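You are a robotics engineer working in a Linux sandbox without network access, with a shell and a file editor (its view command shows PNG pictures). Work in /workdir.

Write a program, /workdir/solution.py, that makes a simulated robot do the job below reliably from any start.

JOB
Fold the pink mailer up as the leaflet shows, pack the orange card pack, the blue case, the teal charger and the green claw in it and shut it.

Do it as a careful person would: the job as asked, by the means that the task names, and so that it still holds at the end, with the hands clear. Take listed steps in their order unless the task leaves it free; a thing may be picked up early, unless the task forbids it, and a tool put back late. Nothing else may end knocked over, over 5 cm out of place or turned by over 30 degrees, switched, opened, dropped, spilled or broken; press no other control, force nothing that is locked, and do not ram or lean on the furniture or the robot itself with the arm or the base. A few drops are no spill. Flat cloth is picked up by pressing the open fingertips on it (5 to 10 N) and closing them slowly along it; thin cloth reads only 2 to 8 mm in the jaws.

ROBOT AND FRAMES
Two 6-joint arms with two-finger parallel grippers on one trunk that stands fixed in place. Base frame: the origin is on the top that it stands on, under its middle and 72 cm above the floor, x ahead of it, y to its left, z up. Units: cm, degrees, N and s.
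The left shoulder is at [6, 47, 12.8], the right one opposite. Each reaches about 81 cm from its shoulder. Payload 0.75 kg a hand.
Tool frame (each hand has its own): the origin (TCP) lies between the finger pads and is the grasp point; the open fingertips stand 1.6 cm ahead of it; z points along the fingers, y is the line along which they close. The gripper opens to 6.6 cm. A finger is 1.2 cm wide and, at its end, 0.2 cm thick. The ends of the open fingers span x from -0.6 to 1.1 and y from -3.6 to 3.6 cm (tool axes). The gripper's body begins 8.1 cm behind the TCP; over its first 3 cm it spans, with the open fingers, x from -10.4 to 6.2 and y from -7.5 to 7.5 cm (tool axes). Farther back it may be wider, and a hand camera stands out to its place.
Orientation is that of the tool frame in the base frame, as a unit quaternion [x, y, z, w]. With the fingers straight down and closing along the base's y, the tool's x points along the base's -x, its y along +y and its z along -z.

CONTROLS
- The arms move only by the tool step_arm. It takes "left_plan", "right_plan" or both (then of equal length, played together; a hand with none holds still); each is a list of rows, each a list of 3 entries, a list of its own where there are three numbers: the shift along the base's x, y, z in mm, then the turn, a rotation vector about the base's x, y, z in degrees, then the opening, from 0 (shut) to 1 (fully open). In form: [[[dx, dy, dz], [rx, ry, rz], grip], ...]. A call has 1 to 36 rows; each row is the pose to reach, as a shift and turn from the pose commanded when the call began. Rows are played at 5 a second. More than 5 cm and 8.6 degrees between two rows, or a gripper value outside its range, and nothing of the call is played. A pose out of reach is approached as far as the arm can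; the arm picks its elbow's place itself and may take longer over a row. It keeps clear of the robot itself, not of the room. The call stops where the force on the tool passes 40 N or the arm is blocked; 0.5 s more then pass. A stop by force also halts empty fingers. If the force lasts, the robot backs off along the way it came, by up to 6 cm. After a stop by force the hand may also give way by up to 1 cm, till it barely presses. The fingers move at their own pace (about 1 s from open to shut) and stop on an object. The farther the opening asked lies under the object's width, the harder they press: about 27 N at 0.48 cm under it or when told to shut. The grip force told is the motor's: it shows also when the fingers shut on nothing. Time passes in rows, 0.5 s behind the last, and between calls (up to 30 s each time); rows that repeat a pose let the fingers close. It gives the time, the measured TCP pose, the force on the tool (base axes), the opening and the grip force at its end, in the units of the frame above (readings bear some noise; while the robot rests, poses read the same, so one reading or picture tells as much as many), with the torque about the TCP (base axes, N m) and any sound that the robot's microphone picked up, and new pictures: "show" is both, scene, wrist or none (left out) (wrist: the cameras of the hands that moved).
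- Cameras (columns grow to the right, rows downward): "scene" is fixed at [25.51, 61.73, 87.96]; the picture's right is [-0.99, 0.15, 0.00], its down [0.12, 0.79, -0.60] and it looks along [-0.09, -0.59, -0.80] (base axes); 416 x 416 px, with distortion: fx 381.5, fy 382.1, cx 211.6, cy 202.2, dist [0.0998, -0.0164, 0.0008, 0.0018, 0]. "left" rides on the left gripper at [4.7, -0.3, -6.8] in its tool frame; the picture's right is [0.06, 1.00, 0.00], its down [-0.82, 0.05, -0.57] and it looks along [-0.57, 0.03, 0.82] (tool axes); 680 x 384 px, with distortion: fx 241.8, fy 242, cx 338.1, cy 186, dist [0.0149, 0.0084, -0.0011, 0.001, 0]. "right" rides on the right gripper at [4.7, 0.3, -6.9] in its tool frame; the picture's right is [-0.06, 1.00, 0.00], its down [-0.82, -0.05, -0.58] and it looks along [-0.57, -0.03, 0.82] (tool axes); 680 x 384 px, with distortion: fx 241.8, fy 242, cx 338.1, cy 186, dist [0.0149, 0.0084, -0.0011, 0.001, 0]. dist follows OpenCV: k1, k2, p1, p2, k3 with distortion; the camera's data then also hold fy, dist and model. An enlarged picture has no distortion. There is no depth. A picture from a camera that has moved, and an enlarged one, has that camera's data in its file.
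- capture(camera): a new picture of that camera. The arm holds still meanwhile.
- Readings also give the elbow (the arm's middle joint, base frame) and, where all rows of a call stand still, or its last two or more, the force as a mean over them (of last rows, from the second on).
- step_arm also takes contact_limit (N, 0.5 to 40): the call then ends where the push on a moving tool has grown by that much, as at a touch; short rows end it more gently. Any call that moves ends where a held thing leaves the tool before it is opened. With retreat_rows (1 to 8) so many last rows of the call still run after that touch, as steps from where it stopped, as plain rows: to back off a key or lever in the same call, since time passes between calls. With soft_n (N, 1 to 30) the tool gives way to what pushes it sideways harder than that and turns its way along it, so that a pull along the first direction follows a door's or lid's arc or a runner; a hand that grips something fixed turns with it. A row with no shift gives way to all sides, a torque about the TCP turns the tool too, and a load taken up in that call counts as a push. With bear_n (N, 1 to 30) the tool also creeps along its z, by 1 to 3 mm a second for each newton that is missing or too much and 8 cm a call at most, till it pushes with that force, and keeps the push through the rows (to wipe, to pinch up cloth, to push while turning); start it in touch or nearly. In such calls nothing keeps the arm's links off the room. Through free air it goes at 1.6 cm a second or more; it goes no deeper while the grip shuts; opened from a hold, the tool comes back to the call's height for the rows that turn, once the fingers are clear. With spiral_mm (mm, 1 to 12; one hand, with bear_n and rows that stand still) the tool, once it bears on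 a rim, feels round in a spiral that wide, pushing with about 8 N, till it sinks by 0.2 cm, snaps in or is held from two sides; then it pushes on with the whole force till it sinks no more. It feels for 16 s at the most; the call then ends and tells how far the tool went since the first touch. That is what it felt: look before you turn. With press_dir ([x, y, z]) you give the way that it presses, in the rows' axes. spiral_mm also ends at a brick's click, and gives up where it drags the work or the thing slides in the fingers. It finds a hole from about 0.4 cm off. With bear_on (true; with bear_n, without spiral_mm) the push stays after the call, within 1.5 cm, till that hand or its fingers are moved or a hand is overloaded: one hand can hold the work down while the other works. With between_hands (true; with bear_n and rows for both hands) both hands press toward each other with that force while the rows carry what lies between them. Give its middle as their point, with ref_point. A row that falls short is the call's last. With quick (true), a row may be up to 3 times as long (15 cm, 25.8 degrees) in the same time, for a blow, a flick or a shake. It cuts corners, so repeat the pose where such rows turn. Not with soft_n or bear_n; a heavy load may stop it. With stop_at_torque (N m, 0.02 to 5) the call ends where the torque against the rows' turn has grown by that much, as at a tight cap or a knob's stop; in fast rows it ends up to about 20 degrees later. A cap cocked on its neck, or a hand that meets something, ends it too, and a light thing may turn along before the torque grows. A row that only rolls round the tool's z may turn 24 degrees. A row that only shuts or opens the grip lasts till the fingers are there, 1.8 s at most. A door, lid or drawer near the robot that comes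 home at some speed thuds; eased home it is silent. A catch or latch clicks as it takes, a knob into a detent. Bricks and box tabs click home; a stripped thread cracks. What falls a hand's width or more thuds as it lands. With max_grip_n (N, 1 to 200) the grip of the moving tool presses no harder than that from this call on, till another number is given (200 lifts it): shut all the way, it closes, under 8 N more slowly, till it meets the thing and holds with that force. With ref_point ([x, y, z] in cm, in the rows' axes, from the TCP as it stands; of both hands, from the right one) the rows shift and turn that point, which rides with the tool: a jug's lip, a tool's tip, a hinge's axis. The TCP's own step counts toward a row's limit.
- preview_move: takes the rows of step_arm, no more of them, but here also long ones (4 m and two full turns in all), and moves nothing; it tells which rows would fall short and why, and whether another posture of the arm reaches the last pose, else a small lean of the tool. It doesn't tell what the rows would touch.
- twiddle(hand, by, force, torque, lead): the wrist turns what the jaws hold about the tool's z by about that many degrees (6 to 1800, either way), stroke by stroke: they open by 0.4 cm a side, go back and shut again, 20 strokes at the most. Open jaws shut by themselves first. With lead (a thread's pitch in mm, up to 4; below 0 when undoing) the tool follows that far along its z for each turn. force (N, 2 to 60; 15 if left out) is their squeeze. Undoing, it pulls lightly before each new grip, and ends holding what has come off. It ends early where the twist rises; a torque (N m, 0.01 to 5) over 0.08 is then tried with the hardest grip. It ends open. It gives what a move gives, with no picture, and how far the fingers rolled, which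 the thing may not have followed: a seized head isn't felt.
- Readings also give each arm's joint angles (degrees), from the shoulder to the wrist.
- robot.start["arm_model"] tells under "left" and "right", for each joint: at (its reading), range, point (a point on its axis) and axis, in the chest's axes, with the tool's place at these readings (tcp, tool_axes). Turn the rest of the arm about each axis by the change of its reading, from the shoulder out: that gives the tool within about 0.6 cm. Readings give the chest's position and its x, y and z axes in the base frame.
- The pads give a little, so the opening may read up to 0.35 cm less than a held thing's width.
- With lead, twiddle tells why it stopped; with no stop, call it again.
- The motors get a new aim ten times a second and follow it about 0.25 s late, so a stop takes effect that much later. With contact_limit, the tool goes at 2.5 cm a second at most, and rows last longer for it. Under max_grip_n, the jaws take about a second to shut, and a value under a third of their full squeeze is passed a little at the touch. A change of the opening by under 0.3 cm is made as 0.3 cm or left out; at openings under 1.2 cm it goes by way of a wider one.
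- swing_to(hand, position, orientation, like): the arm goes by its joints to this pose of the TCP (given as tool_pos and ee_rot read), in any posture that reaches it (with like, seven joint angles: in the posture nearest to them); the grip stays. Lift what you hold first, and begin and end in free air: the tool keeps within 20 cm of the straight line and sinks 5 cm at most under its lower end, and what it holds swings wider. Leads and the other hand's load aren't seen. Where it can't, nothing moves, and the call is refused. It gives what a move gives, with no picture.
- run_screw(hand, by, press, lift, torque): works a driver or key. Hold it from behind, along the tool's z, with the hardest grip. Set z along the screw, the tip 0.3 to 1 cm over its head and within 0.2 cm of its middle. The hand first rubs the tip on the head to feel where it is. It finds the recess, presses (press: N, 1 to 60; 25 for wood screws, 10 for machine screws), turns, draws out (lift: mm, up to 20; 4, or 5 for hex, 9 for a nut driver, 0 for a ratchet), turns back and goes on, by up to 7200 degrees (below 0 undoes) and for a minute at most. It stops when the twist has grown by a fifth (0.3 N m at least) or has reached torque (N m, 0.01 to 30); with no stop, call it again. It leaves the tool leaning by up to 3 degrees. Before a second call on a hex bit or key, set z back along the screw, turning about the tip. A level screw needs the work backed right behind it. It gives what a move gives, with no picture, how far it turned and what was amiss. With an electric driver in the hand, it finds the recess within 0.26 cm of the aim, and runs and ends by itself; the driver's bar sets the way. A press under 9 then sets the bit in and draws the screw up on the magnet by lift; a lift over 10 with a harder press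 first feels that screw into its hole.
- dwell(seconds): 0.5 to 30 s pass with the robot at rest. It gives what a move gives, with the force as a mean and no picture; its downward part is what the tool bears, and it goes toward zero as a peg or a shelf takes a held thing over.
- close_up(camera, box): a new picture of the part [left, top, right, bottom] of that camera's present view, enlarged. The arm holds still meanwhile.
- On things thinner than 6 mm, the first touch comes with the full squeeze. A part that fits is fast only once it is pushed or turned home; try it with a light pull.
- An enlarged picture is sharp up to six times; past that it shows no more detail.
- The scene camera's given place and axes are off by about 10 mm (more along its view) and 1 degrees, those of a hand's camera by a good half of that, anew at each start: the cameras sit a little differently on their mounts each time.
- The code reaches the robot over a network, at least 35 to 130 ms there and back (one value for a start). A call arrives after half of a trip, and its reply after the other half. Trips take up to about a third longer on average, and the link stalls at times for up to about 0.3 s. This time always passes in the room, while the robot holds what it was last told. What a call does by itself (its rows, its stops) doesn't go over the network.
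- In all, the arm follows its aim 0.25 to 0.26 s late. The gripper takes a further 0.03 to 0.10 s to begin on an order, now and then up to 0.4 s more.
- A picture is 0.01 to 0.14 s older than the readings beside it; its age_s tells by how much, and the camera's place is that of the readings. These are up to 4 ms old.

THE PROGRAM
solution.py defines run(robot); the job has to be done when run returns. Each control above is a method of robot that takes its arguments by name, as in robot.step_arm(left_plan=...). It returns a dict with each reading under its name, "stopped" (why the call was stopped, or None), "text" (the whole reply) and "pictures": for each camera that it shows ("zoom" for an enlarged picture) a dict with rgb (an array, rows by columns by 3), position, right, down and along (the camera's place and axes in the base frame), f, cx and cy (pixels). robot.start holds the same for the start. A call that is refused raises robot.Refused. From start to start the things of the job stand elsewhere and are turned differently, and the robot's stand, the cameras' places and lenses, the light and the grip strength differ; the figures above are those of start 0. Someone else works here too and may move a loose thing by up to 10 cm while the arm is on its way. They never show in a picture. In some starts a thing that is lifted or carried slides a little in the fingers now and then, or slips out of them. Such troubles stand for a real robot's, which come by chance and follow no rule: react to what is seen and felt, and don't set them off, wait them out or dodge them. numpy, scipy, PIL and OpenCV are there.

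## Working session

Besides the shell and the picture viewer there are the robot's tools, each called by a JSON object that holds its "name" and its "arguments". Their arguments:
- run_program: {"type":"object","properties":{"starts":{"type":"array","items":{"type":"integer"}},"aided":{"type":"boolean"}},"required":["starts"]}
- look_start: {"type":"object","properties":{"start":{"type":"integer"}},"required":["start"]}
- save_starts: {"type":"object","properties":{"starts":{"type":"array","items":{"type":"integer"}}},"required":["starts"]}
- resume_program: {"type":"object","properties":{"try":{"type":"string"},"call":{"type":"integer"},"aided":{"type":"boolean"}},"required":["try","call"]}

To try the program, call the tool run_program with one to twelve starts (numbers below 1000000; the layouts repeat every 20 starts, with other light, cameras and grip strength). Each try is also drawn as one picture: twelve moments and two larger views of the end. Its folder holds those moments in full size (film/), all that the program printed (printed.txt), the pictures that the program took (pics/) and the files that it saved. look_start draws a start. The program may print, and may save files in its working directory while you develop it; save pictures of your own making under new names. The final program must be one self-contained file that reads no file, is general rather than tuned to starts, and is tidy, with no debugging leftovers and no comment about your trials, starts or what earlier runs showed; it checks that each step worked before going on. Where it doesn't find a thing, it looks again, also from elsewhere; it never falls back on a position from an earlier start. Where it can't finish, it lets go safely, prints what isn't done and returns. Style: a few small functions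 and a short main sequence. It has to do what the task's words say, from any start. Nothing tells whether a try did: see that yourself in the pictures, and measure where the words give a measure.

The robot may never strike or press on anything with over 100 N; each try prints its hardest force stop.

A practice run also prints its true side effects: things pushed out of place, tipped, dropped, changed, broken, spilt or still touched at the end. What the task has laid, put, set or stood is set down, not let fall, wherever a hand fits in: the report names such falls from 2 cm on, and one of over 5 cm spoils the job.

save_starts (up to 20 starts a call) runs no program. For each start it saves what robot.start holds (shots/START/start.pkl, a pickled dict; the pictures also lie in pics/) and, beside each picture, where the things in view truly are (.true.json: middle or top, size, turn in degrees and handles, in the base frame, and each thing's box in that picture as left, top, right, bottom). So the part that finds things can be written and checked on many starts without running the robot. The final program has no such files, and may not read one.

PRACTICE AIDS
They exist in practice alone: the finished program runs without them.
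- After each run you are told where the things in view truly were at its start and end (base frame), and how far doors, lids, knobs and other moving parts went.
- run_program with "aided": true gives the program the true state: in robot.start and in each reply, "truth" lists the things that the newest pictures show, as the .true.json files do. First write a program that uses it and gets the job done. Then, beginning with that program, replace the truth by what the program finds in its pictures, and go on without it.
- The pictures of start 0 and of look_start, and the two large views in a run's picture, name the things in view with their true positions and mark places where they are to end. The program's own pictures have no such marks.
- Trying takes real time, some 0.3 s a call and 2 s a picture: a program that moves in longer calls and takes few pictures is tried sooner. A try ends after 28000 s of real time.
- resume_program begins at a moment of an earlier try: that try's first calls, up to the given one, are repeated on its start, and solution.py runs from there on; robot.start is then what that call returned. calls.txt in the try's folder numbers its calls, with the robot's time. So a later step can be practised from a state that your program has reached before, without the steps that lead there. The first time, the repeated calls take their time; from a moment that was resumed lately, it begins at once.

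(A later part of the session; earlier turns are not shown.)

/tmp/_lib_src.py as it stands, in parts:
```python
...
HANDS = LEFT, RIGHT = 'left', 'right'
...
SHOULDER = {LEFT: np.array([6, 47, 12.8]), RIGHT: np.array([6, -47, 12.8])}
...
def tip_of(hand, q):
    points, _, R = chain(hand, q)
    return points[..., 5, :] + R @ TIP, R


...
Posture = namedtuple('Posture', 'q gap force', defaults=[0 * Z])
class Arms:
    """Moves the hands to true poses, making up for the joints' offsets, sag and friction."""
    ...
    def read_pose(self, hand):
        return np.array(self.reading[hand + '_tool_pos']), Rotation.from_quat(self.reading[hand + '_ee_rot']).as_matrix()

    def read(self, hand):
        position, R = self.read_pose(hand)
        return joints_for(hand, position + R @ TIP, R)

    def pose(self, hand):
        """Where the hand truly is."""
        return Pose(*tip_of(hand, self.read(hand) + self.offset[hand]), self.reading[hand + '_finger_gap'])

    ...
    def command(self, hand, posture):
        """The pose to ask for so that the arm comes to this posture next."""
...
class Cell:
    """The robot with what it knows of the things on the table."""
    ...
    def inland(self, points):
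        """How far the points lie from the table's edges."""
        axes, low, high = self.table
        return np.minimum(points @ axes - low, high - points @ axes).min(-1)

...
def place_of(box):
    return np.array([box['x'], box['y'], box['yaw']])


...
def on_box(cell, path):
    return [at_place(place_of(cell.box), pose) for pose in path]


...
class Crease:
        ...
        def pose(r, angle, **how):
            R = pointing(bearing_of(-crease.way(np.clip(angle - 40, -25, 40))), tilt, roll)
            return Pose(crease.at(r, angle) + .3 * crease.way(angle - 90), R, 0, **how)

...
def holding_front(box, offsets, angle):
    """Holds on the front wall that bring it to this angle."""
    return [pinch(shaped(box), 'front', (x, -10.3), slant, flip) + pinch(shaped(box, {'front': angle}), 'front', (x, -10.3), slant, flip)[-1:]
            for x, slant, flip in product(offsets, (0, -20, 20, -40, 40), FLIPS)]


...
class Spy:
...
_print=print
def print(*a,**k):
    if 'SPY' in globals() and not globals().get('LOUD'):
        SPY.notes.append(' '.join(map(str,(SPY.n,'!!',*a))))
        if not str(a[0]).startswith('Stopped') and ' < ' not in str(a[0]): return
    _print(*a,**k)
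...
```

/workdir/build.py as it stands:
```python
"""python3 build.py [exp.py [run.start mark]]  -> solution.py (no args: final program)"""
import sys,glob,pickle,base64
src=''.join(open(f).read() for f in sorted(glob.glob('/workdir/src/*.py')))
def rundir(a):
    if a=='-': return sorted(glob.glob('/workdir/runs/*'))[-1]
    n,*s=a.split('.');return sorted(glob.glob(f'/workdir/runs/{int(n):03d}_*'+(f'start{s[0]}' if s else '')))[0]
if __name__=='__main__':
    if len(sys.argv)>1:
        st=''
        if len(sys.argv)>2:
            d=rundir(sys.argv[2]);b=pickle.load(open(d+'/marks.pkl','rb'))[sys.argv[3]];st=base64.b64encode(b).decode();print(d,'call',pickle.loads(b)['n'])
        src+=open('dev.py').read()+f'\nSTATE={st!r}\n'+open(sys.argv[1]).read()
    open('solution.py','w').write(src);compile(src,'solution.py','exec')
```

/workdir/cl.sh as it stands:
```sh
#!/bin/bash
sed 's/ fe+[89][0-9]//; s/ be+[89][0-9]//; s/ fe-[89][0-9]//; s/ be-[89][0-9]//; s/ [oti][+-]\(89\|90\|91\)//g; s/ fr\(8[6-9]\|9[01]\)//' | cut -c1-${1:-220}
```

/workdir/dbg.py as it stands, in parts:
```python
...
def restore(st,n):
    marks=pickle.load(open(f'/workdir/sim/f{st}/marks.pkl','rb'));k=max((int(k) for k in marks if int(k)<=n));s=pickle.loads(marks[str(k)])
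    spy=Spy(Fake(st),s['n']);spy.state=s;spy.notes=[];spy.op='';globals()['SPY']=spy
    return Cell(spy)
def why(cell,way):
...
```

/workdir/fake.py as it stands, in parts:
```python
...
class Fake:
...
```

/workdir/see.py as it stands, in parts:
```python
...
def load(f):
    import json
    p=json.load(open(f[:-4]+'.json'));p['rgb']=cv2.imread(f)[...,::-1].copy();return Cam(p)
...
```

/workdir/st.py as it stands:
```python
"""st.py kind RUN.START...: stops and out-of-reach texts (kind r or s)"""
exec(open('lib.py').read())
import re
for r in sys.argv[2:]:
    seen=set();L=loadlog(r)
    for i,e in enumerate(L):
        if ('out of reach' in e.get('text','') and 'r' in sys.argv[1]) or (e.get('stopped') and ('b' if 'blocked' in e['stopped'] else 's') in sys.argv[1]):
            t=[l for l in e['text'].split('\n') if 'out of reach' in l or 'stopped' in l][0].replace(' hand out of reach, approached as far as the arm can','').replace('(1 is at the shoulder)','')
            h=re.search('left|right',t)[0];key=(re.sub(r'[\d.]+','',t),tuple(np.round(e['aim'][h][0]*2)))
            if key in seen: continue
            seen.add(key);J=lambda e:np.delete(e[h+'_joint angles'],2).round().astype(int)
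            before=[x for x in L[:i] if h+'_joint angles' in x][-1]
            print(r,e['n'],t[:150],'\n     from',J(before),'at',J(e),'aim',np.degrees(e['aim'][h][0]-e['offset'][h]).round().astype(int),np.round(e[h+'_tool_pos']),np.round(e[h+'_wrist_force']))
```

```bash
cd /workdir; grep -A8 "lifting the inner" runs/044_start63/notes.txt | head -12 | cut -c1-160; python3 sh.py 44.63 rt2 296 322 | ./cl.sh 150;  python3 sh.py 44.71 lt2 420 450 | ./cl.sh 150; python3 sh.py 44.78 rt2 304 316 | ./cl.sh 150
```

```text
284 == lifting the inner- t613
284   slide 23 -15 112
284   way 9 3.7 r
295   look 23 -15 112 e 0.4 0.5 1
295   plan 0.11 r p [0] h [162]
308   look 23 -15 112 e 0.4 0.5 1 t-6(?) i-6(?)
308   plan 0.51 r p [0] h [162]
321   look 23 -15 112 e 0.4 0.6 1 o-15(?)
321   slide 21 -11 222
298 i- l  |r -32.46 2.31 23.38 e -0.07 -0.09 -0.07 F 3 5 -5 g6.6 ba41 M22.8 -15.9 111
301 i- r  |r -22.05 -1.20 3.16 e -2.72 -0.11 -10.56 F -2 -2 6 g6.6 ba41 M22.6 -15.7 111
302 i- r  |r -19.56 -1.09 13.71 e 0.09 -0.00 -0.02 F 6 9 -2 g6.6 ba41 t--2 i-12 M22.5 -15.4 111
303 i- r  |r -19.67 -1.08 13.75 e -0.03 0.00 0.02 F 5 8 -2 g6.6 ba41 t--2 i-12 M22.5 -15.4 111
311 i- l  |r -32.96 2.34 23.50 e 0.01 0.03 0.05 F 2 4 -2 g6.6 ba40 M22.5 -15.4 111
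314 i- r  |r -22.59 -0.96 4.69 e -3.51 -0.06 -9.04 F -3 -2 5 g6.6 ba40 i-15 M22.5 -15.4 111
315 i- r  |r -19.09 -0.94 13.61 e -0.01 -0.04 -0.11 F 6 9 -2 g6.6 ba40 o-15 i-14 M22.5 -15.4 111
316 i- r  |r -19.16 -0.95 13.64 e -0.08 -0.05 -0.08 F 5 7 -1 g6.6 ba40 o-15 i-14 M22.5 -15.4 111
422 i+ r  |l 67.09 4.26 23.33 e 0.02 0.07 -0.12 F 1 -6 1 g6.6 ba90 t-81 i-98 M20.0 -19.1 -284
425 i+ l  |l 22.14 0.27 3.20 e 2.76 -0.10 -10.53 F 7 6 3 g6.6 ba90 i+2 i-98 M20.0 -19.1 -284
426 i+ l stopped in row 17 (right hand): the force on the tool passed its limit |l 21.55 0.06 2.93 e 1.81 -0.50 -10.79 F -4 -3 1 g6.6 ba90 i+3 i-98 M2
427 i+ l  |l 21.57 0.08 2.92 e 0.02 0.02 -0.02 F -2 -1 1 g6.6 ba90 i+3 i-98 M20.1 -19.5 -284
428 i+ l  |l 25.52 0.35 8.30 e 0.29 0.23 -0.59 F -7 -9 -6 g6.6 ba90 i+3 t-81 i-98 M20.1 -19.5 -284
429 i+ l  |l 25.54 0.36 8.31 e 0.31 0.24 -0.58 F -7 -8 -4 g6.6 ba90 i+3 t-81 i-98 M20.1 -19.5 -284
430 i+ l  |l 25.56 0.42 8.35 e 0.33 0.30 -0.54 F -6 -6 -4 g6.6 ba90 i+3 t-81 i-98 M20.1 -19.5 -284
431 i+ l  |l 25.88 0.67 8.09 e 0.65 0.55 -0.80 F 3 4 -3 g6.6 ba90 i+3 t-81 i-98 M20.1 -19.5 -284
432 i+ l  |l 25.87 0.66 8.10 e -0.02 -0.00 0.01 F 2 2 -2 g6.6 ba90 i+3 t-81 i-98 M20.1 -19.5 -284
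440 i+ r  |l 67.66 4.48 23.47 e 0.22 0.10 0.02 F 1 -6 2 g6.6 ba90 t-81 i-98 M20.1 -19.5 -284
443 i+ l  |l 22.58 0.20 4.37 e 3.46 0.08 -9.07 F 2 1 3 g6.6 ba90 i+2 t-81 i-98 M20.1 -19.5 -284
444 i+ l  |l 19.05 0.09 13.50 e -0.07 -0.03 0.06 F -10 -9 -2 g6.6 ba90 i+2 t-81 i-98 M20.1 -19.5 -284
445 i+ l  |l 19.10 0.13 13.49 e -0.02 0.01 0.05 F -9 -9 -1 g6.6 ba90 i+2 t-81 i-98 M20.1 -19.5 -284
306 i- l  |r -36.18 8.17 23.46 e 0.11 -0.08 0.01 F 4 5 -6 g6.6 ba39 M18.7 -12.3 124
309 i- r  |r -22.17 0.39 3.07 e -2.85 -0.00 -10.66 F -1 -1 5 g6.6 ba39 M18.7 -12.3 124
310 i- r  |r -19.43 0.36 13.61 e 0.03 -0.01 -0.11 F 6 7 -2 g6.6 ba39 o-18 M18.6 -12.2 124
311 i- r  |r -19.52 0.31 13.67 e -0.05 -0.06 -0.06 F 5 6 -1 g6.6 ba39 o-18 M18.6 -12.2 124
```

```bash
cd /workdir; grep -h '!!' runs/044_start{60,68,71}/notes.txt | cut -c1-150; for s in 61 62 63 64 65 69 74 76 78; do awk -v s=$s '$2=="!!" && $1<230 {print s, substr($0,1,130)}' runs/044_start$s/notes.txt; done; python3 st.py r 44.65 44.74 | cut -c1-420; python3 - <<'E'
import pickle
L=pickle.load(open('/workdir/runs/044_start78/log.pkl','rb'))
print(L[345]['text'][:700])
E
cat /tmp/fk2.txt | cut -c1-520
```

```text
171 !! lifting the back ear-: stopped in row 14 (right hand): the force on the tool passed its limit at 40 N (the readings are from after the stop); t
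191 !! lifting the back ear-: stopped in row 12 (right hand): the force on the tool passed its limit at 40 N (the readings are from after the stop); t
376 !! lifting the inner+: stopped in row 14 (right hand): the force on the tool passed its limit at 40 N (the readings are from after the stop); the 
472 !! packing the blue case: stopped in row 7 (left hand): the held thing left the tool; the commanded pose is now the measured one
581 !! packing the green claw: stopped in row 30 (left hand): the held thing left the tool; the commanded pose is now the measured one
231 !! folding the back: stopped in row 23 (right hand): the force on the tool passed its limit at 40 N (the readings are from after the stop); the co
426 !! lifting the inner+: stopped in row 17 (right hand): the force on the tool passed its limit at 40 N (the readings are from after the stop); the 
63 69 !! lifting the front: stopped in row 31 (right hand): the force on the tool passed its limit at 40 N (the readings are from aft
65 97 !! folding the front: stopped in row 2 (left hand): the force on the tool passed its limit at 40 N (the readings are from after
76 68 !! lifting the front: stopped in row 30 (right hand): the force on the tool passed its limit at 40 N (the readings are from aft
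44.65 232 right: row 3 (row 3: the arm would meet the robot's body; short by 0.4 cm and 0.0 degrees) 
     from [  3  12 140  36  89  14] at [  6  12 143  39  84  14] aim [101  -3 136 -18  70 144] [ 17. -33.   5.] [ 14. -16.  17.]
44.65 266 right: row 12 (row 12: the arm would meet the robot's body; short by 0.4 cm and 1.0 degrees) 
     from [  17   -5  143   39   81 -150] at [  25   -1  149   46   71 -153] aim [107  12 123 -23  82 -29] [ 13. -29.   5.] [ 8. -1.  6.]
44.74 231 right: row 12 (row 12: the arm would meet the robot's body; short by 0.4 cm and 1.0 degrees) 
     from [  14   -3  140   34   81 -151] at [  21    0  147   40   71 -154] aim [110   7 130 -24  75 -25] [ 15. -31.   4.] [5. 0. 3.]
clock: 844.1
left_tool_pos: [19.47, -3.07, 3.32]
left_ee_rot: [-0.171, 0.931, -0.065, -0.317]
left_wrist_force: [3.7, -6.3, 2.8]
left_ft_torque: [0.24, -0.16, -0.11]
left_finger_gap: 0.19
left_grasp_force: 29.2
left_joint angles: [61.4, 41.7, 0.0, 72.2, 39.0, 75.2, 68.7]
left_elbow: [17.68, 25.6, 31.3]
right_tool_pos: [31.87, -20.11, 3.74]
right_ee_rot: [-0.213, 0.959, -0.045, -0.183]
right_wrist_force: [-0.6, -2.1, -1.8]
right_ft_torque: [0.08, 0.01, -0.04]
right_finger_gap: 1.16
right_grasp_force: 1.8
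right_joint angles: [42.9, 25.7, 0.0, 94.3, 6.1, 81.0, 15.7]
right_elbow: [19.39, -34.5, 37.3]
right joints allow a turn about the tool's z of: [160.0, -190.0]
chest position: [-0.01, -0.01, 
0 (19 -2 53) fr:[25 -6 53]~-0.7r0.1 fr:r0.2 be+:l0.1 be+:[25 -10 33]l0.0 be-:[23 -12 33]r0.1 be-:<no place on the table >[25 -12 -47]l0.0 ba:l0.5 fe+:[27 -2 -47]r0.0 fe-:[25 -6 -127]l0.0 laso: i-:[21 -6 -127]l0.0l0.1l0.4[21 -18 -127]l0.0 laso: i+:[27 -8 -77]r0.0[13 -10 63]l0.2 ocpr:[17 2 103]l0.0 bcl:l0.0 mra:l0.0 tce:l0.0 mra:l0.0 gcr:l0.0 w-:[27 8 113]r0.3 w+:[17 -8 53]l0.3 tu:[27 -2 53]r0.3 li:r0.0 | 530 calls 1540 s, cpu 85
1 (22 -15 46) fr:r0.2 fr:r0.3 be+:l0.2 be+:[22 -21 66]l0.0 be-:[22 -21 16]r0.1 be-:r0.0 ba:[16 -13 -114]r0.2 fe-:l0.5 fe+:[28 -15 -244]l0.0 laso: i-:[16 -21 -124]l0.0[28 -9 -244]r0.2 laso: i+:[20 -17 -284]l0.0[14 -9 -284]l0.3 ocpr:[20 1 -234]l0.0 bcl:l0.0 mra:l0.0 tce:[20 1 -254]l0.0{r 39 14 tilt40}l0.0 mra:l0.0 gcr:l0.0{r 41 12 tilt40}l0.0 w+:[26 -9 -294]l0.3 w-:[20 7 -234]r0.3 tu:[32 -13 -314]r0.2 li:r0.0 | 463 calls 1386 s, cpu 75
3 (18 -8 113) fr:[20 -10 153]~-2.2l0.1 fr:l0.4 be-:[20 -6 153]r0.1 be-:r0.0 be+:[14 -18 303]r0.1 be+:r0.0 ba:[20 -10 233]r0.1 fe-:l0.0 fe+:[26 -16 93]l0.0 laso: i-:[16 -16 233]l0.0l0.4 laso: i+:[20 -6 293]r0.0[14 -4 413]l0.3 ocpr:[20 2 473]l0.0 bcl:l0.1 mra:l0.0 tce:l0.0 mra:l0.0 gcr:l0.0 w+:[20 -12 423]l0.3 w-:[20 -4 603][20 -4 603]l0.8 tu:[14 -18 673]<neither hand can slide>[14 -18 673]<neither hand can slide>[10 -14 663]<neither hand can slide>[22 -12 743]<neither hand can slide>[10 -14 663]<neither hand can sli
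4 (17 -26 48) fr:[17 -22 78]r0.2 fr:r0.6 be+:[17 -22 68]l0.0 be+:l0.0 be-:[23 -8 128]r0.1 be-:r0.0 ba:r1.8 fe-:[23 -12 128]r0.0 fe+:[27 -14 128]l0.0 laso: i+:[19 -26 68]l0.1[23 -14 108]l1.2 laso: i-:[21 -6 118]r0.0r0.2 ocpr:[17 0 118]l0.0 bcl:l0.0 mra:l0.0 tce:l0.0{r 36 10 tilt32}l0.0 mra:l0.0 gcr:[15 -2 98]l0.0{r 38 8 tilt32}l0.0 w+:[19 -10 58]l0.3 w-:[17 4 128]r0.9 tu:[31 -18 48]r0.2 li:r0.0 | 459 calls 1358 s, cpu 89
6 (20 -19 7) fr:[20 -17 37]r0.1 fr:r0.2 be+:[20 -19 47]l0.0 be+:[22 -23 47]l0.0 be-:[22 -21 17]r0.1 be-:r0.0 ba:[16 -13 -113]r0.2 fe-:l0.5 fe+:[28 -15 -243]l0.0 laso: i-:[16 -21 -123]l0.0[28 -7 -243]r0.2 laso: i+:[20 -17 -283]l0.0[14 -9 -283]l0.4 ocpr:[20 1 -233]l0.0 bcl:l0.0 mra:l0.0 tce:[20 1 -253]l0.0{r 39 14 tilt40}l0.0 mra:l0.0 gcr:l0.1{r 41 12 tilt40}l0.0 w+:[26 -9 -293]l0.3 w-:[18 7 -233]r0.4 tu:[30 -11 -313]r0.2 li:r0.0 | 480 calls 1430 s, cpu 105
8 (23 -2 111) fr:[25 -2 131]~-0.3l0.1 fr:l0.2 be-:r0.0 be-:r0.0 be+:[29 -6 71]l0.0 be+:[29 -12 71]l0.0 ba:[25 -8 -39]l0.1 fe+:[27 -8 -39]r0.1 fe-:[25 -6 -129]l0.0 laso: i-:[21 -6 -129]l0.0[23 -6 -129]l0.1l0.4[21 -18 -129]l0.0 laso: i+:[23 -8 -69]r0.0[15 -6 61]l0.2 ocpr:[17 2 101]l0.0 bcl:l0.0 mra:l0.0 tce:l0.0 mra:l0.0 gcr:l0.0 w+:[21 -10 61]l0.3 w-:[23 8 121]r0.3 tu:[29 4 121]l0.2 li:l0.0 | 520 calls 1514 s, cpu 115
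10 (20 -2 107) fr:[26 -2 127]~-2.4l0.1 fr:l0.2 be-:r0.0 be-:r0.0 be+:[28 -8 77]l0.0 be+:l0.0 ba:[24 -10 -53]l0.1 fe+:[26 -6 -43]r0.0 fe-:[26 -6 -123]l0.0 laso: i-:[22 -6 -123]l0.0l0.2l0.4[22 -18 -123]l0.0 laso: i+:[26 -8 -73]r0.0[20 -2 57]l0.3 ocpr:[24 6 97]l0.0 bcl:[24 2 97]l0.0 mra:l0.0 tce:l0.0 mra:l0.0 gcr:l0.0 w-:[18 8 127]r0.3 w+:[18 -10 57]l0.3 tu:[28 -0 57]r0.2 li:r0.2 | 513 calls 1476 s, cpu 110
12 (28 -4 85) fr:[26 -6 55]r0.1 fr:r0.2 be+:l0.1 be+:[28 -20 55]l0.0 be-:[28 -18 15]r0.1 be-:[28 -20 15]r0.0 ba:[26 -10 -45]l0.1 fe+:r0.2 fe-:[24 -8 -125]l0.0 laso: i-:[22 -8 -125]l0.0l0.1l0.4[28 -14 -95]l0.0 laso: i+:[28 -8 -75]r0.0[20 -2 55]l0.3 ocpr:[16 2 105]l0.0 bcl:l0.0 mra:l0.0 tce:l0.0 mra:l0.0 gcr:l0.0 w+:[22 -12 65]l0.3 w-:[26 8 115]r0.3 tu:[30 0 115]l0.2 li:l0.1 | 517 calls 1495 s, cpu 112
14 (14 -19 49) fr:[16 -23 79]r0.2 fr:[20 -25 79]r0.2 be+:l0.5 be+:[18 -21 79]l0.0 be-:[24 -11 129]r0.1 be-:[24 -9 129]r0.0 ba:[12 -15 239]r1.0 fe-:l0.2 fe+:[26 -15 479][26 -15 479][25 -15 479]l0.0 laso: i+:[17 -25 429]l0.1[23 -15 469]l1.4 laso: i-:[19 -3 479]r0.0r0.2 ocpr:[17 1 479]l0.0 bcl:l0.0 mra:l0.0 tce:l0.0{r 36 10 tilt32}l0.0 mra:l0.0 gcr:[15 -3 459]l0.0{r 38 8 tilt32}l0.0 w+:[19 -11 419]l0.4 w-:[17 5 489]r0.7 tu:[29 -17 399]r0.2 li:r0.0 | 491 calls 1492 s, cpu 127
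15 (24 -5 83) fr:[24 -9 43]r0.1 fr:r0.2 be+:l0.1 be+:l0.3 be-:r0.4 be-:[26 -21 13]r0.0 ba:[24 -9 -47]l0.1 fe+:r0.5 fe-:[24 -7 -127]l0.0 laso: i-:[20 -7 -127]l0.0l0.1l0.4[20 -19 -127]l0.0 laso: i+:[22 -9 -67]r0.0[12 -11 63]l0.2 ocpr:[16 1 103]l0.0 bcl:l0.0 mra:l0.0 tce:l0.0 mra:l0.0 gcr:l0.0 w-:[20 7 123]r0.4 w+:[24 -9 63]l0.4 tu:[28 -1 63]r0.2 li:r0.1 | 499 calls 1449 s, cpu 120
16 (15 -21 37) fr:[17 -21 77]r0.2 fr:r0.6 be+:[17 -23 67]l0.1 be+:l0.0 be-:[25 -11 127]r0.1 be-:r0.0 ba:[11 -15 237][11 -15 237]r1.3 fe-:l0.1 fe+:[25 -15 477][24 -15 477]l0.0 laso: i-:[16 -9 497]r0.1[26 -11 477]r0.9 laso: i+:[16 -21 437]l0.0[10 -11 427]l0.3 ocpr:[18 1 487]l0.0 bcl:l0.0 mra:l0.0 tce:[16 -1 467]l0.0{r 36 10 tilt32}l0.0 mra:l0.0 gcr:l0.0{r 38 8 tilt32}l0.0 w+:[18 -9 417]l0.4 w-:[16 5 487]r0.9 tu:[24 -13 397]r0.3 li:r0.1 | 483 calls 1486 s, cpu 117
17 (19 -20 31) fr:r0.5 fr:[21 -18 31]r0.2 be-:r0.4 be-:r0.2 be+:[21 -20 41]l0.0 be+:[23 -22 51]l0.0 ba:[15 -12 -109][15 -12 -109]r0.2 fe-:l0.5 fe+:[29 -14 -239][29 -14 -239]l0.0 laso: i-:[17 -22 -119]l0.0[27 -10 -249]r0.2 laso: i+:[21 -16 -279]l0.0[17 -10 -279]l0.4 ocpr:[21 2 -239]l0.0 bcl:l0.0 mra:l0.0 tce:[19 -0 -259]l0.0{r 39 14 tilt40}l0.0 mra:l0.0 gcr:l0.0{r 41 12 tilt40}l0.0 w+:[21 -10 -299]l0.3 w-:[17 6 -229]r0.4 tu:[33 -14 -309]r0.2 li:r0.0 | 490 calls 1486 s, cpu 118
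18 (24 -20 20) fr:r0.4 fr:r0.3 be-:r0.2 be-:r0.1 be+:[22 -20 50]l0.0 be+:[22 -22 50]l0.0 ba:[14 -14 -110][14 -14 -110]r0.4 fe-:[20 -10 -230]r0.0 fe+:[30 -14 -230]l0.0 laso: i-:[18 -10 -230]r0.0[28 -8 -240]r0.2 laso: i+:[16 -20 -290]l0.0[12 -12 -290]l0.5 ocpr:[16 2 -260]l0.0 bcl:l0.0 mra:l0.0 tce:l0.0{r 37 15 tilt40}l0.0 mra:l0.0 gcr:l0.0 w+:[18 -12 -300]l0.3 w-:[18 6 -230]r0.4 tu:[30 -10 -310]r0.2 li:r0.0 | 469 calls 1414 s, cpu 79
```

```bash
cd /workdir; cat > an11.py <<'E'
"""holder force readings just after a press hold, and the force stops"""
exec(open('/workdir/lib.py').read())
A=Arms.__new__(Arms);rows=[]
for d in sorted(glob.glob(f'runs/0{sys.argv[1]}_start*')):
    L=[e for e in pickle.load(open(d+'/log.pkl','rb')) if 'aim' in e and 'left_tool_pos' in e];first={}
    for i,e in enumerate(L):
        for h in HANDS:
            f=e['aim'][h][2]
            if f[2]<-11.5 and h not in first:
                A.reading=e;A.offset=e['offset'];p=A.pose(h);first[h]=[e['n'],np.array(e[h+'_wrist_force']),np.degrees(np.arccos(-p.R[2,2])),np.linalg.norm((p.tip-SHOULDER[h])[:2]),p.tip[2]-tip_of(h,e['aim'][h][0])[0][2],0]
            if h in first:
                first[h][5]=max(first[h][5],np.linalg.norm(e[h+'_wrist_force']))
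                stop=e['stopped'] and 'force' in e['stopped'] and h in e['stopped']
                if stop: _print(d[-2:],e['n'],e['tag'],h,*[np.round(x,1) for x in first[h]])
                if f[2]>-11.5: rows.append([np.linalg.norm(first[h][1]),*first[h][2:]]);del first[h]
rows=np.array(rows);_print(len(rows),np.percentile(rows,[5,25,50,75,95],axis=0));_print(np.corrcoef(rows.T)[0])
E
python3 an11.py 44
```

```text
61 467 laso l left 465 [-0.7  4.8 16.9] 23.4 58.9 -0.0 24.3
61 552 laso l left 549 [  8.1 -18.3  22.7] 23.9 58.3 -0.0 30.3
61 575 laso l left 572 [ 2. -6. 17.] 23.5 58.5 -0.1 25.2
63 69 slide r right 68 [-0.9  2.1 23.2] 28.0 27.2 -0.0 23.3
65 97 fr r left 90 [  1.7 -10.4  14.5] 27.9 61.4 -0.1 17.9
69 352 i+ l right 348 [ 0.2 -3.  23.4] 28.0 20.0 -0.1 26.1
71 426 i+ l right 422 [-1.2 -3.7 24.7] 10.2 31.1 -0.1 25.0
76 68 slide r right 67 [ 0.2  3.2 24. ] 28.1 21.4 -0.1 24.2
223 [[14.82  0.72 24.99 -0.28 16.78]
 [18.21  9.97 38.14 -0.15 19.66]
 [21.58 12.14 51.69 -0.08 22.83]
 [23.95 27.72 58.22 -0.02 25.59]
 [28.87 43.77 63.15  0.02 31.32]]
[ 1.   -0.13 -0.22  0.36  0.81]
```

```bash
cd /workdir
cat > an12.py <<'E'
"""error of the command base after stops"""
exec(open('/workdir/lib.py').read())
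A=Arms.__new__(Arms)
for d in sorted(glob.glob(f'runs/0{sys.argv[1]}_start*')):
    L=[e for e in pickle.load(open(d+'/log.pkl','rb')) if 'aim' in e and 'left_tool_pos' in e]
    for i,e in enumerate(L):
        if e['stopped'] and sys.argv[2] in e['stopped']:
            k=next(j for j in range(i,len(L)) if L[j]['call']=='swing_to')-1;o=''
            for h in sorted(HANDS,key=lambda h:h not in e['stopped']):
                A.reading=e;A.offset=e['offset'];A.aim={h:Posture(A.read(h)+A.offset[h],0)};A.heading={h:np.zeros(6)};sag=A.command(h,A.aim[h])[0]-e[h+'_tool_pos'];p0=A.pose(h).tip
                A.reading=L[k];err=A.pose(h).tip-tip_of(h,L[k]['aim'][h][0])[0]
                if np.linalg.norm(A.pose(h).tip-p0)>3: o+=f' {h[0]} sag {sag.round(1)} err {err.round(1)}'
            _print(d[-2:],e['n'],o)
E
python3 an12.py 44 held | head -14
```

```text
61 368  l sag [ 0.2 -0.4  1.5] err [-0.1  0.1 -0.2] r sag [0.3 0.3 1.1] err [ 0.  -0.1 -0. ]
61 393  l sag [ 0.2 -0.4  1.5] err [-0.1  0.1 -0.2] r sag [0.3 0.2 1.1] err [-0.1 -0.2 -0.1]
61 495  l sag [ 0.1 -0.4  1.8] err [-0.1 -0.1  0.1] r sag [0.  0.3 0.5] err [-0.1 -0.1 -0.1]
62 458  l sag [ 0.2 -0.4  1.6] err [-0.1  0.2 -0.6] r sag [0.3 0.3 0.9] err [ 0.  -0.1 -0. ]
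62 539  l sag [ 0.2 -0.4  1.5] err [-0.1  0.1 -0.2] r sag [0.3 0.3 1.1] err [ 0.1 -0.1 -0.1]
63 419  l sag [ 0.1 -0.4  1.6] err [ 0.   0.1 -0.2] r sag [0.3 0.3 0.7] err [-0.  0. -0.]
63 422  l sag [ 0.1 -0.4  1.7] err [ 0.   0.1 -0.2]
68 472  l sag [ 0.1 -0.1  0.7] err [-0.1 -0.1 -0.1]
68 581  l sag [ 0.2 -0.2  0.4] err [-0. -0. -0.]
69 511  l sag [ 0.1 -0.5  1.2] err [-0.   0.1 -0.3] r sag [0.2 0.4 1.1] err [ 0.1 -0.1 -0. ]
69 528  l sag [ 0.1 -0.5  1.2] err [ 0.1  0.1 -0.3] r sag [0.2 0.4 1.1] err [-0.2  0.  -0.1]
69 556  l sag [ 0.1 -0.5  1.8] err [-0.   0.2 -0.2] r sag [0.2 0.3 0.8] err [ 0.1 -0.1 -0. ]
69 557  l sag [ 0.1 -0.5  1.8] err [-0.   0.2 -0.2] r sag [0.2 0.3 0.8] err [ 0.1 -0.1 -0. ]
69 574  l sag [ 0.1 -0.5  1.7] err [ 0.   0.2 -0.4] r sag [0.2 0.3 0.8] err [-0.1  0.   0.1]
```

```bash
cd /workdir; cat >> dbg.py <<'E'
def real(r,n):
    marks=pickle.load(open(rundir(r)+'/marks.pkl','rb'));s=pickle.loads(marks[str(max(int(k) for k in marks if int(k)<=n))])
    spy=Spy(Fake(int(r.split('.')[1])),s['n']);spy.state=s;spy.notes=[];spy.op='';globals()['SPY']=spy
    return Cell(spy)
E
cat > /tmp/a.py <<'E'
exec(open('/workdir/dbg.py').read())
for c in real('44.64',329),real('44.65',321),real('44.63',447),restore(3,9999):
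    why(c,place_of(c.box)[None]);_print(c.inland(on_box(c,holding_front(c.box,[0],90)[0])[-1].tip))
E
python3 /tmp/a.py | tr -d '\n' | sed 's/\[\[/\n[[/g; s/left/\nleft/g; s/right/\nright/g; s/  */ /g; s/\. / /g'
```

```text
[[ 12.7 -22 328.7]]
left [ 6.72 -26.11 3.79] [-26 -26 -26 -26 -26 -26 -26 -26 -26 -26 -26 -26 -26 -26 -26 -26 -26 -26 -26 -26.] [-3 -3.3 -6.4 -6.7 0.2 -2.2 -7.7 -7.5 -0.6 -1.5 -0.3 -0.6 -3.9 -4.2 1.9 -0.8 -7.5 -7.7 1.3 0.5] [ 2.2 2.2 2.4 2.3 1.3 1.4 1.6 1.5 -0.9 -0.7 0.9 2.2 0.2 2.4 -0.3 -0.1 0.4 1.9 -1.9 -1.5]
right [ 6.72 -26.11 3.79] [11 12 18 19 6 6 12 26 3 3 8 8 11 12 6 6 16 17 7 6.] [14.5 11.8 11.7 10.1 17.5 14.6 9.2 9.1 19.7 18.3 19.4 15.4 16.2 13 22.1 18.9 11.6 11.6 24.4 23.1] [ 4.7 4.7 2.7 4.7 3.2 2.7 0.6 2.9 -1.2 -0.3 4.7 4.7 2.7 3.2 3.9 2.7 -0.2 -1 0.8 0.1]17.488972579223766
[[ 11 -12.4 232 ]]
left [ 7.51 -5.86 3.79] [ 27 25 37 38 -6 -1 28 28 -26 -26 2 6 29 29 -26 -26 28 28 -26 -26.] [-5.4 -5.4 -4 -3.8 -5.3 -5.2 -1.6 -1.3 -8.3 -8.2 -4.8 -4.6 -4.4 -4.7 -6.7 -6.5 -5.5 -5.4 -7.7 -7.8] [ 4.7 4.7 2.7 4.7 3.2 2.7 0.6 2.9 -1.1 -0 4.7 4.7 2.7 3.2 3 2.3 -0.2 -1.1 0.8 1.8]
right [ 7.51 -5.86 3.79] [24 47 16 36 34 34 14 14 26 26 30 45 19 42 31 32 14 23 21 22.] [-5.4 -5.4 -4 -3.8 -3.8 -4 -1.6 -1.3 -1.3 -1.6 -1.7 -2.1 -4.4 -4.7 1.4 -0.6 -5.5 -5.4 3.6 2 ] [ 4.7 4.7 2.7 4.7 3.2 2.7 0.6 2.9 -1.2 -0.3 4.7 4.7 2.7 3.2 3.8 2.7 -0.2 -1.1 0.6 0.1]34.56579234812439
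[[ 29.9 -13.6 102.2]]
left [ 36.95 -15.15 3.79] [-26 -26 -26 -26 -26 -26 -26 -26 14 15 -26 -26 -26 -26 5 9 -26 -26 19 20.] [11 11 10.2 10.1 10.9 10.9 8.7 8.6 13.8 13.8 11.2 11.2 10.5 10.4 13.9 13.8 8.8 8.7 14 14.9] [ 3.7 3.2 2.4 2.2 3 2.3 -1 0.8 -1 -0.3 4.1 4.1 2.1 2.4 4.7 2.7 -1.2 0.7 2.9 0.6]
right [ 36.95 -15.15 3.79] [43 42 42 42 34 31 41 41 21 21 37 36 42 42 25 26 37 37 6 8.] [22 22 22.2 22.2 21.6 21.6 22.5 22.5 19.4 20.4 21.7 21.7 22 22 18.5 21.1 22.3 22.3 14 17.3] [ 2.8 4.3 0.1 2.5 3.2 2.7 -1.3 -0.1 -1 -0.3 4.7 4.7 2.7 0.7 4.7 2.7 -0.2 -2.8 2.9 0.6]-0.9825923062520161
[[ 20.5 -3.8 603 ]]
left [16.04 1.84 3.79] [ 38 27 39 39 26 20 30 30 4 5 29 23 39 37 1 5 28 27 -26 -26.] [ 2.9 3.2 5.1 6.1 0.7 0.9 7.7 6.2 -0.8 -0.7 -0.5 -0.3 1.3 1.5 -0.8 -0.9 3.3 3.6 -3.2 -3 ] [ 4.4 4 1.4 1.1 3.2 2.7 -0.7 -0.6 -1.3 -0.2 4 4.4 2.7 3.2 1.1 1.4 -0.2 -1.3 1 -0.4]
right [16.04 1.84 3.79] [ -0 33 -1 6 8 32 -26 -26 5 6 2 43 -1 29 12 27 -0 2 5 5.] [ 2.9 3.2 5.1 6.1 0.7 0.9 6.2 6.2 -0.8 -0.7 -0.5 -0.3 1.3 1.5 -0.8 -0.9 3.3 3.6 -0.2 -0.3] [ 4.4 4 1.4 1.1 3.2 2.7 -2 -2.1 -1.3 -0.2 4 4.4 2.7 3.2 1.1 1.4 -0.2 -1.3 -0.6 -0.7]19.434103451094533
```

```bash
cd /workdir; cat > /tmp/a.py <<'E'
exec(open('/workdir/lib.py').read())
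A=Arms.__new__(Arms);ok=[]
for d in sorted(glob.glob('runs/04[1-4]_start*')):
    try: L=[e for e in pickle.load(open(d+'/log.pkl','rb')) if 'aim' in e and 'left_tool_pos' in e]
    except: continue
    k=0
    for e in L:
        A.reading=e
        for h in HANDS:
            p,R=A.read_pose(h);r=np.linalg.norm((p-SHOULDER[h])[:2]);q=np.degrees(A.read(h))
            ln=[l for l in e['text'].split('\n') if "robot's body" in l and h in l]
            if ln and r<30 and k<2: k+=1;_print(d[5:8],d[-2:],e['n'],h[0],(p-SHOULDER[h]*[1,1,0]).round(1),'r%.1f'%r,q.round(),R[:,2].round(1))
            elif not ln and r<19 and p[2]<12: ok.append((r,h[0],(p-SHOULDER[h]*[1,1,0]).round(),q.round(),R[:,2].round(1)))
seen=set()
for o in sorted(ok,key=lambda o:o[0]):
    key=tuple((o[2]/3).round())
    if key not in seen and len(seen)<12: seen.add(key);_print('ok %.1f'%o[0],*o[1:])
E
python3 /tmp/a.py | sed 's/  */ /g; s/\. / /g'
```

```text
043 43 406 l [ 2.4 -1.6 19 ] r2.9 [-18 -50 139 -2 115 8.] [-0.4 0.1 -0.9]
043 43 418 l [ 3.1 -1.8 18.3] r3.6 [-18 -48 140 -2 112 8.] [-0.4 0.1 -0.9]
043 44 41 r [ 7.5 -2 16.3] r7.8 [-49 -36 140 13 106 -88.] [-0.2 0.5 -0.8]
043 49 51 r [ 9.2 1.4 16.1] r9.3 [-43 -30 142 22 107 62.] [-0.2 0.7 -0.7]
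044 65 232 r [10.5 13.6 5.4] r17.2 [ 6 12 143 39 84 14.] [-0.7 0.6 -0.4]
044 65 249 r [10.1 15 5.6] r18.1 [ 9 11 143 42 84 15.] [-0.7 0.6 -0.4]
044 74 231 r [ 8.6 16.3 4.3] r18.4 [ 21 -0 147 40 71 -153.] [-0.6 0.4 -0.7]
ok 15.2 l [ 2 -15 12.] [-84 -31 140 0 78 1.] [-0 0.1 -1 ]
ok 15.3 l [ 1 -15 5.] [-85 -23 149 0 61 1.] [-0 0.1 -1 ]
ok 15.4 l [ 2 -15 5.] [-83 -15 145 0 66 3.] [-0 0.3 -1 ]
ok 15.7 l [ 2 -16 10.] [-83 -21 139 0 78 3.] [-0 0.3 -1 ]
ok 16.2 l [ 1 -16 10.] [-86 -27 142 0 73 0.] [-0 0.1 -1 ]
ok 16.4 l [ 1 -16 12.] [-85 -28 139 -0 77 -1.] [-0 0.1 -1 ]
ok 16.5 r [12 11 5.] [ 10 -6 146 29 70 25.] [-0.5 0.4 -0.8]
ok 16.7 r [10 13 5.] [ 33 -17 147 19 63 43.] [-0.3 0.1 -0.9]
ok 17.0 r [13 11 11.] [ -0 6 135 33 100 19.] [-0.7 0.5 -0.4]
ok 17.1 l [ 2 -17 11.] [-83 -20 134 0 82 3.] [-0 0.3 -1 ]
ok 17.1 r [13 11 10.] [ -0 7 135 33 98 18.] [-0.7 0.5 -0.4]
ok 17.2 r [15 9 9.] [ 3 -9 137 23 84 27.] [-0.5 0.4 -0.8]
```

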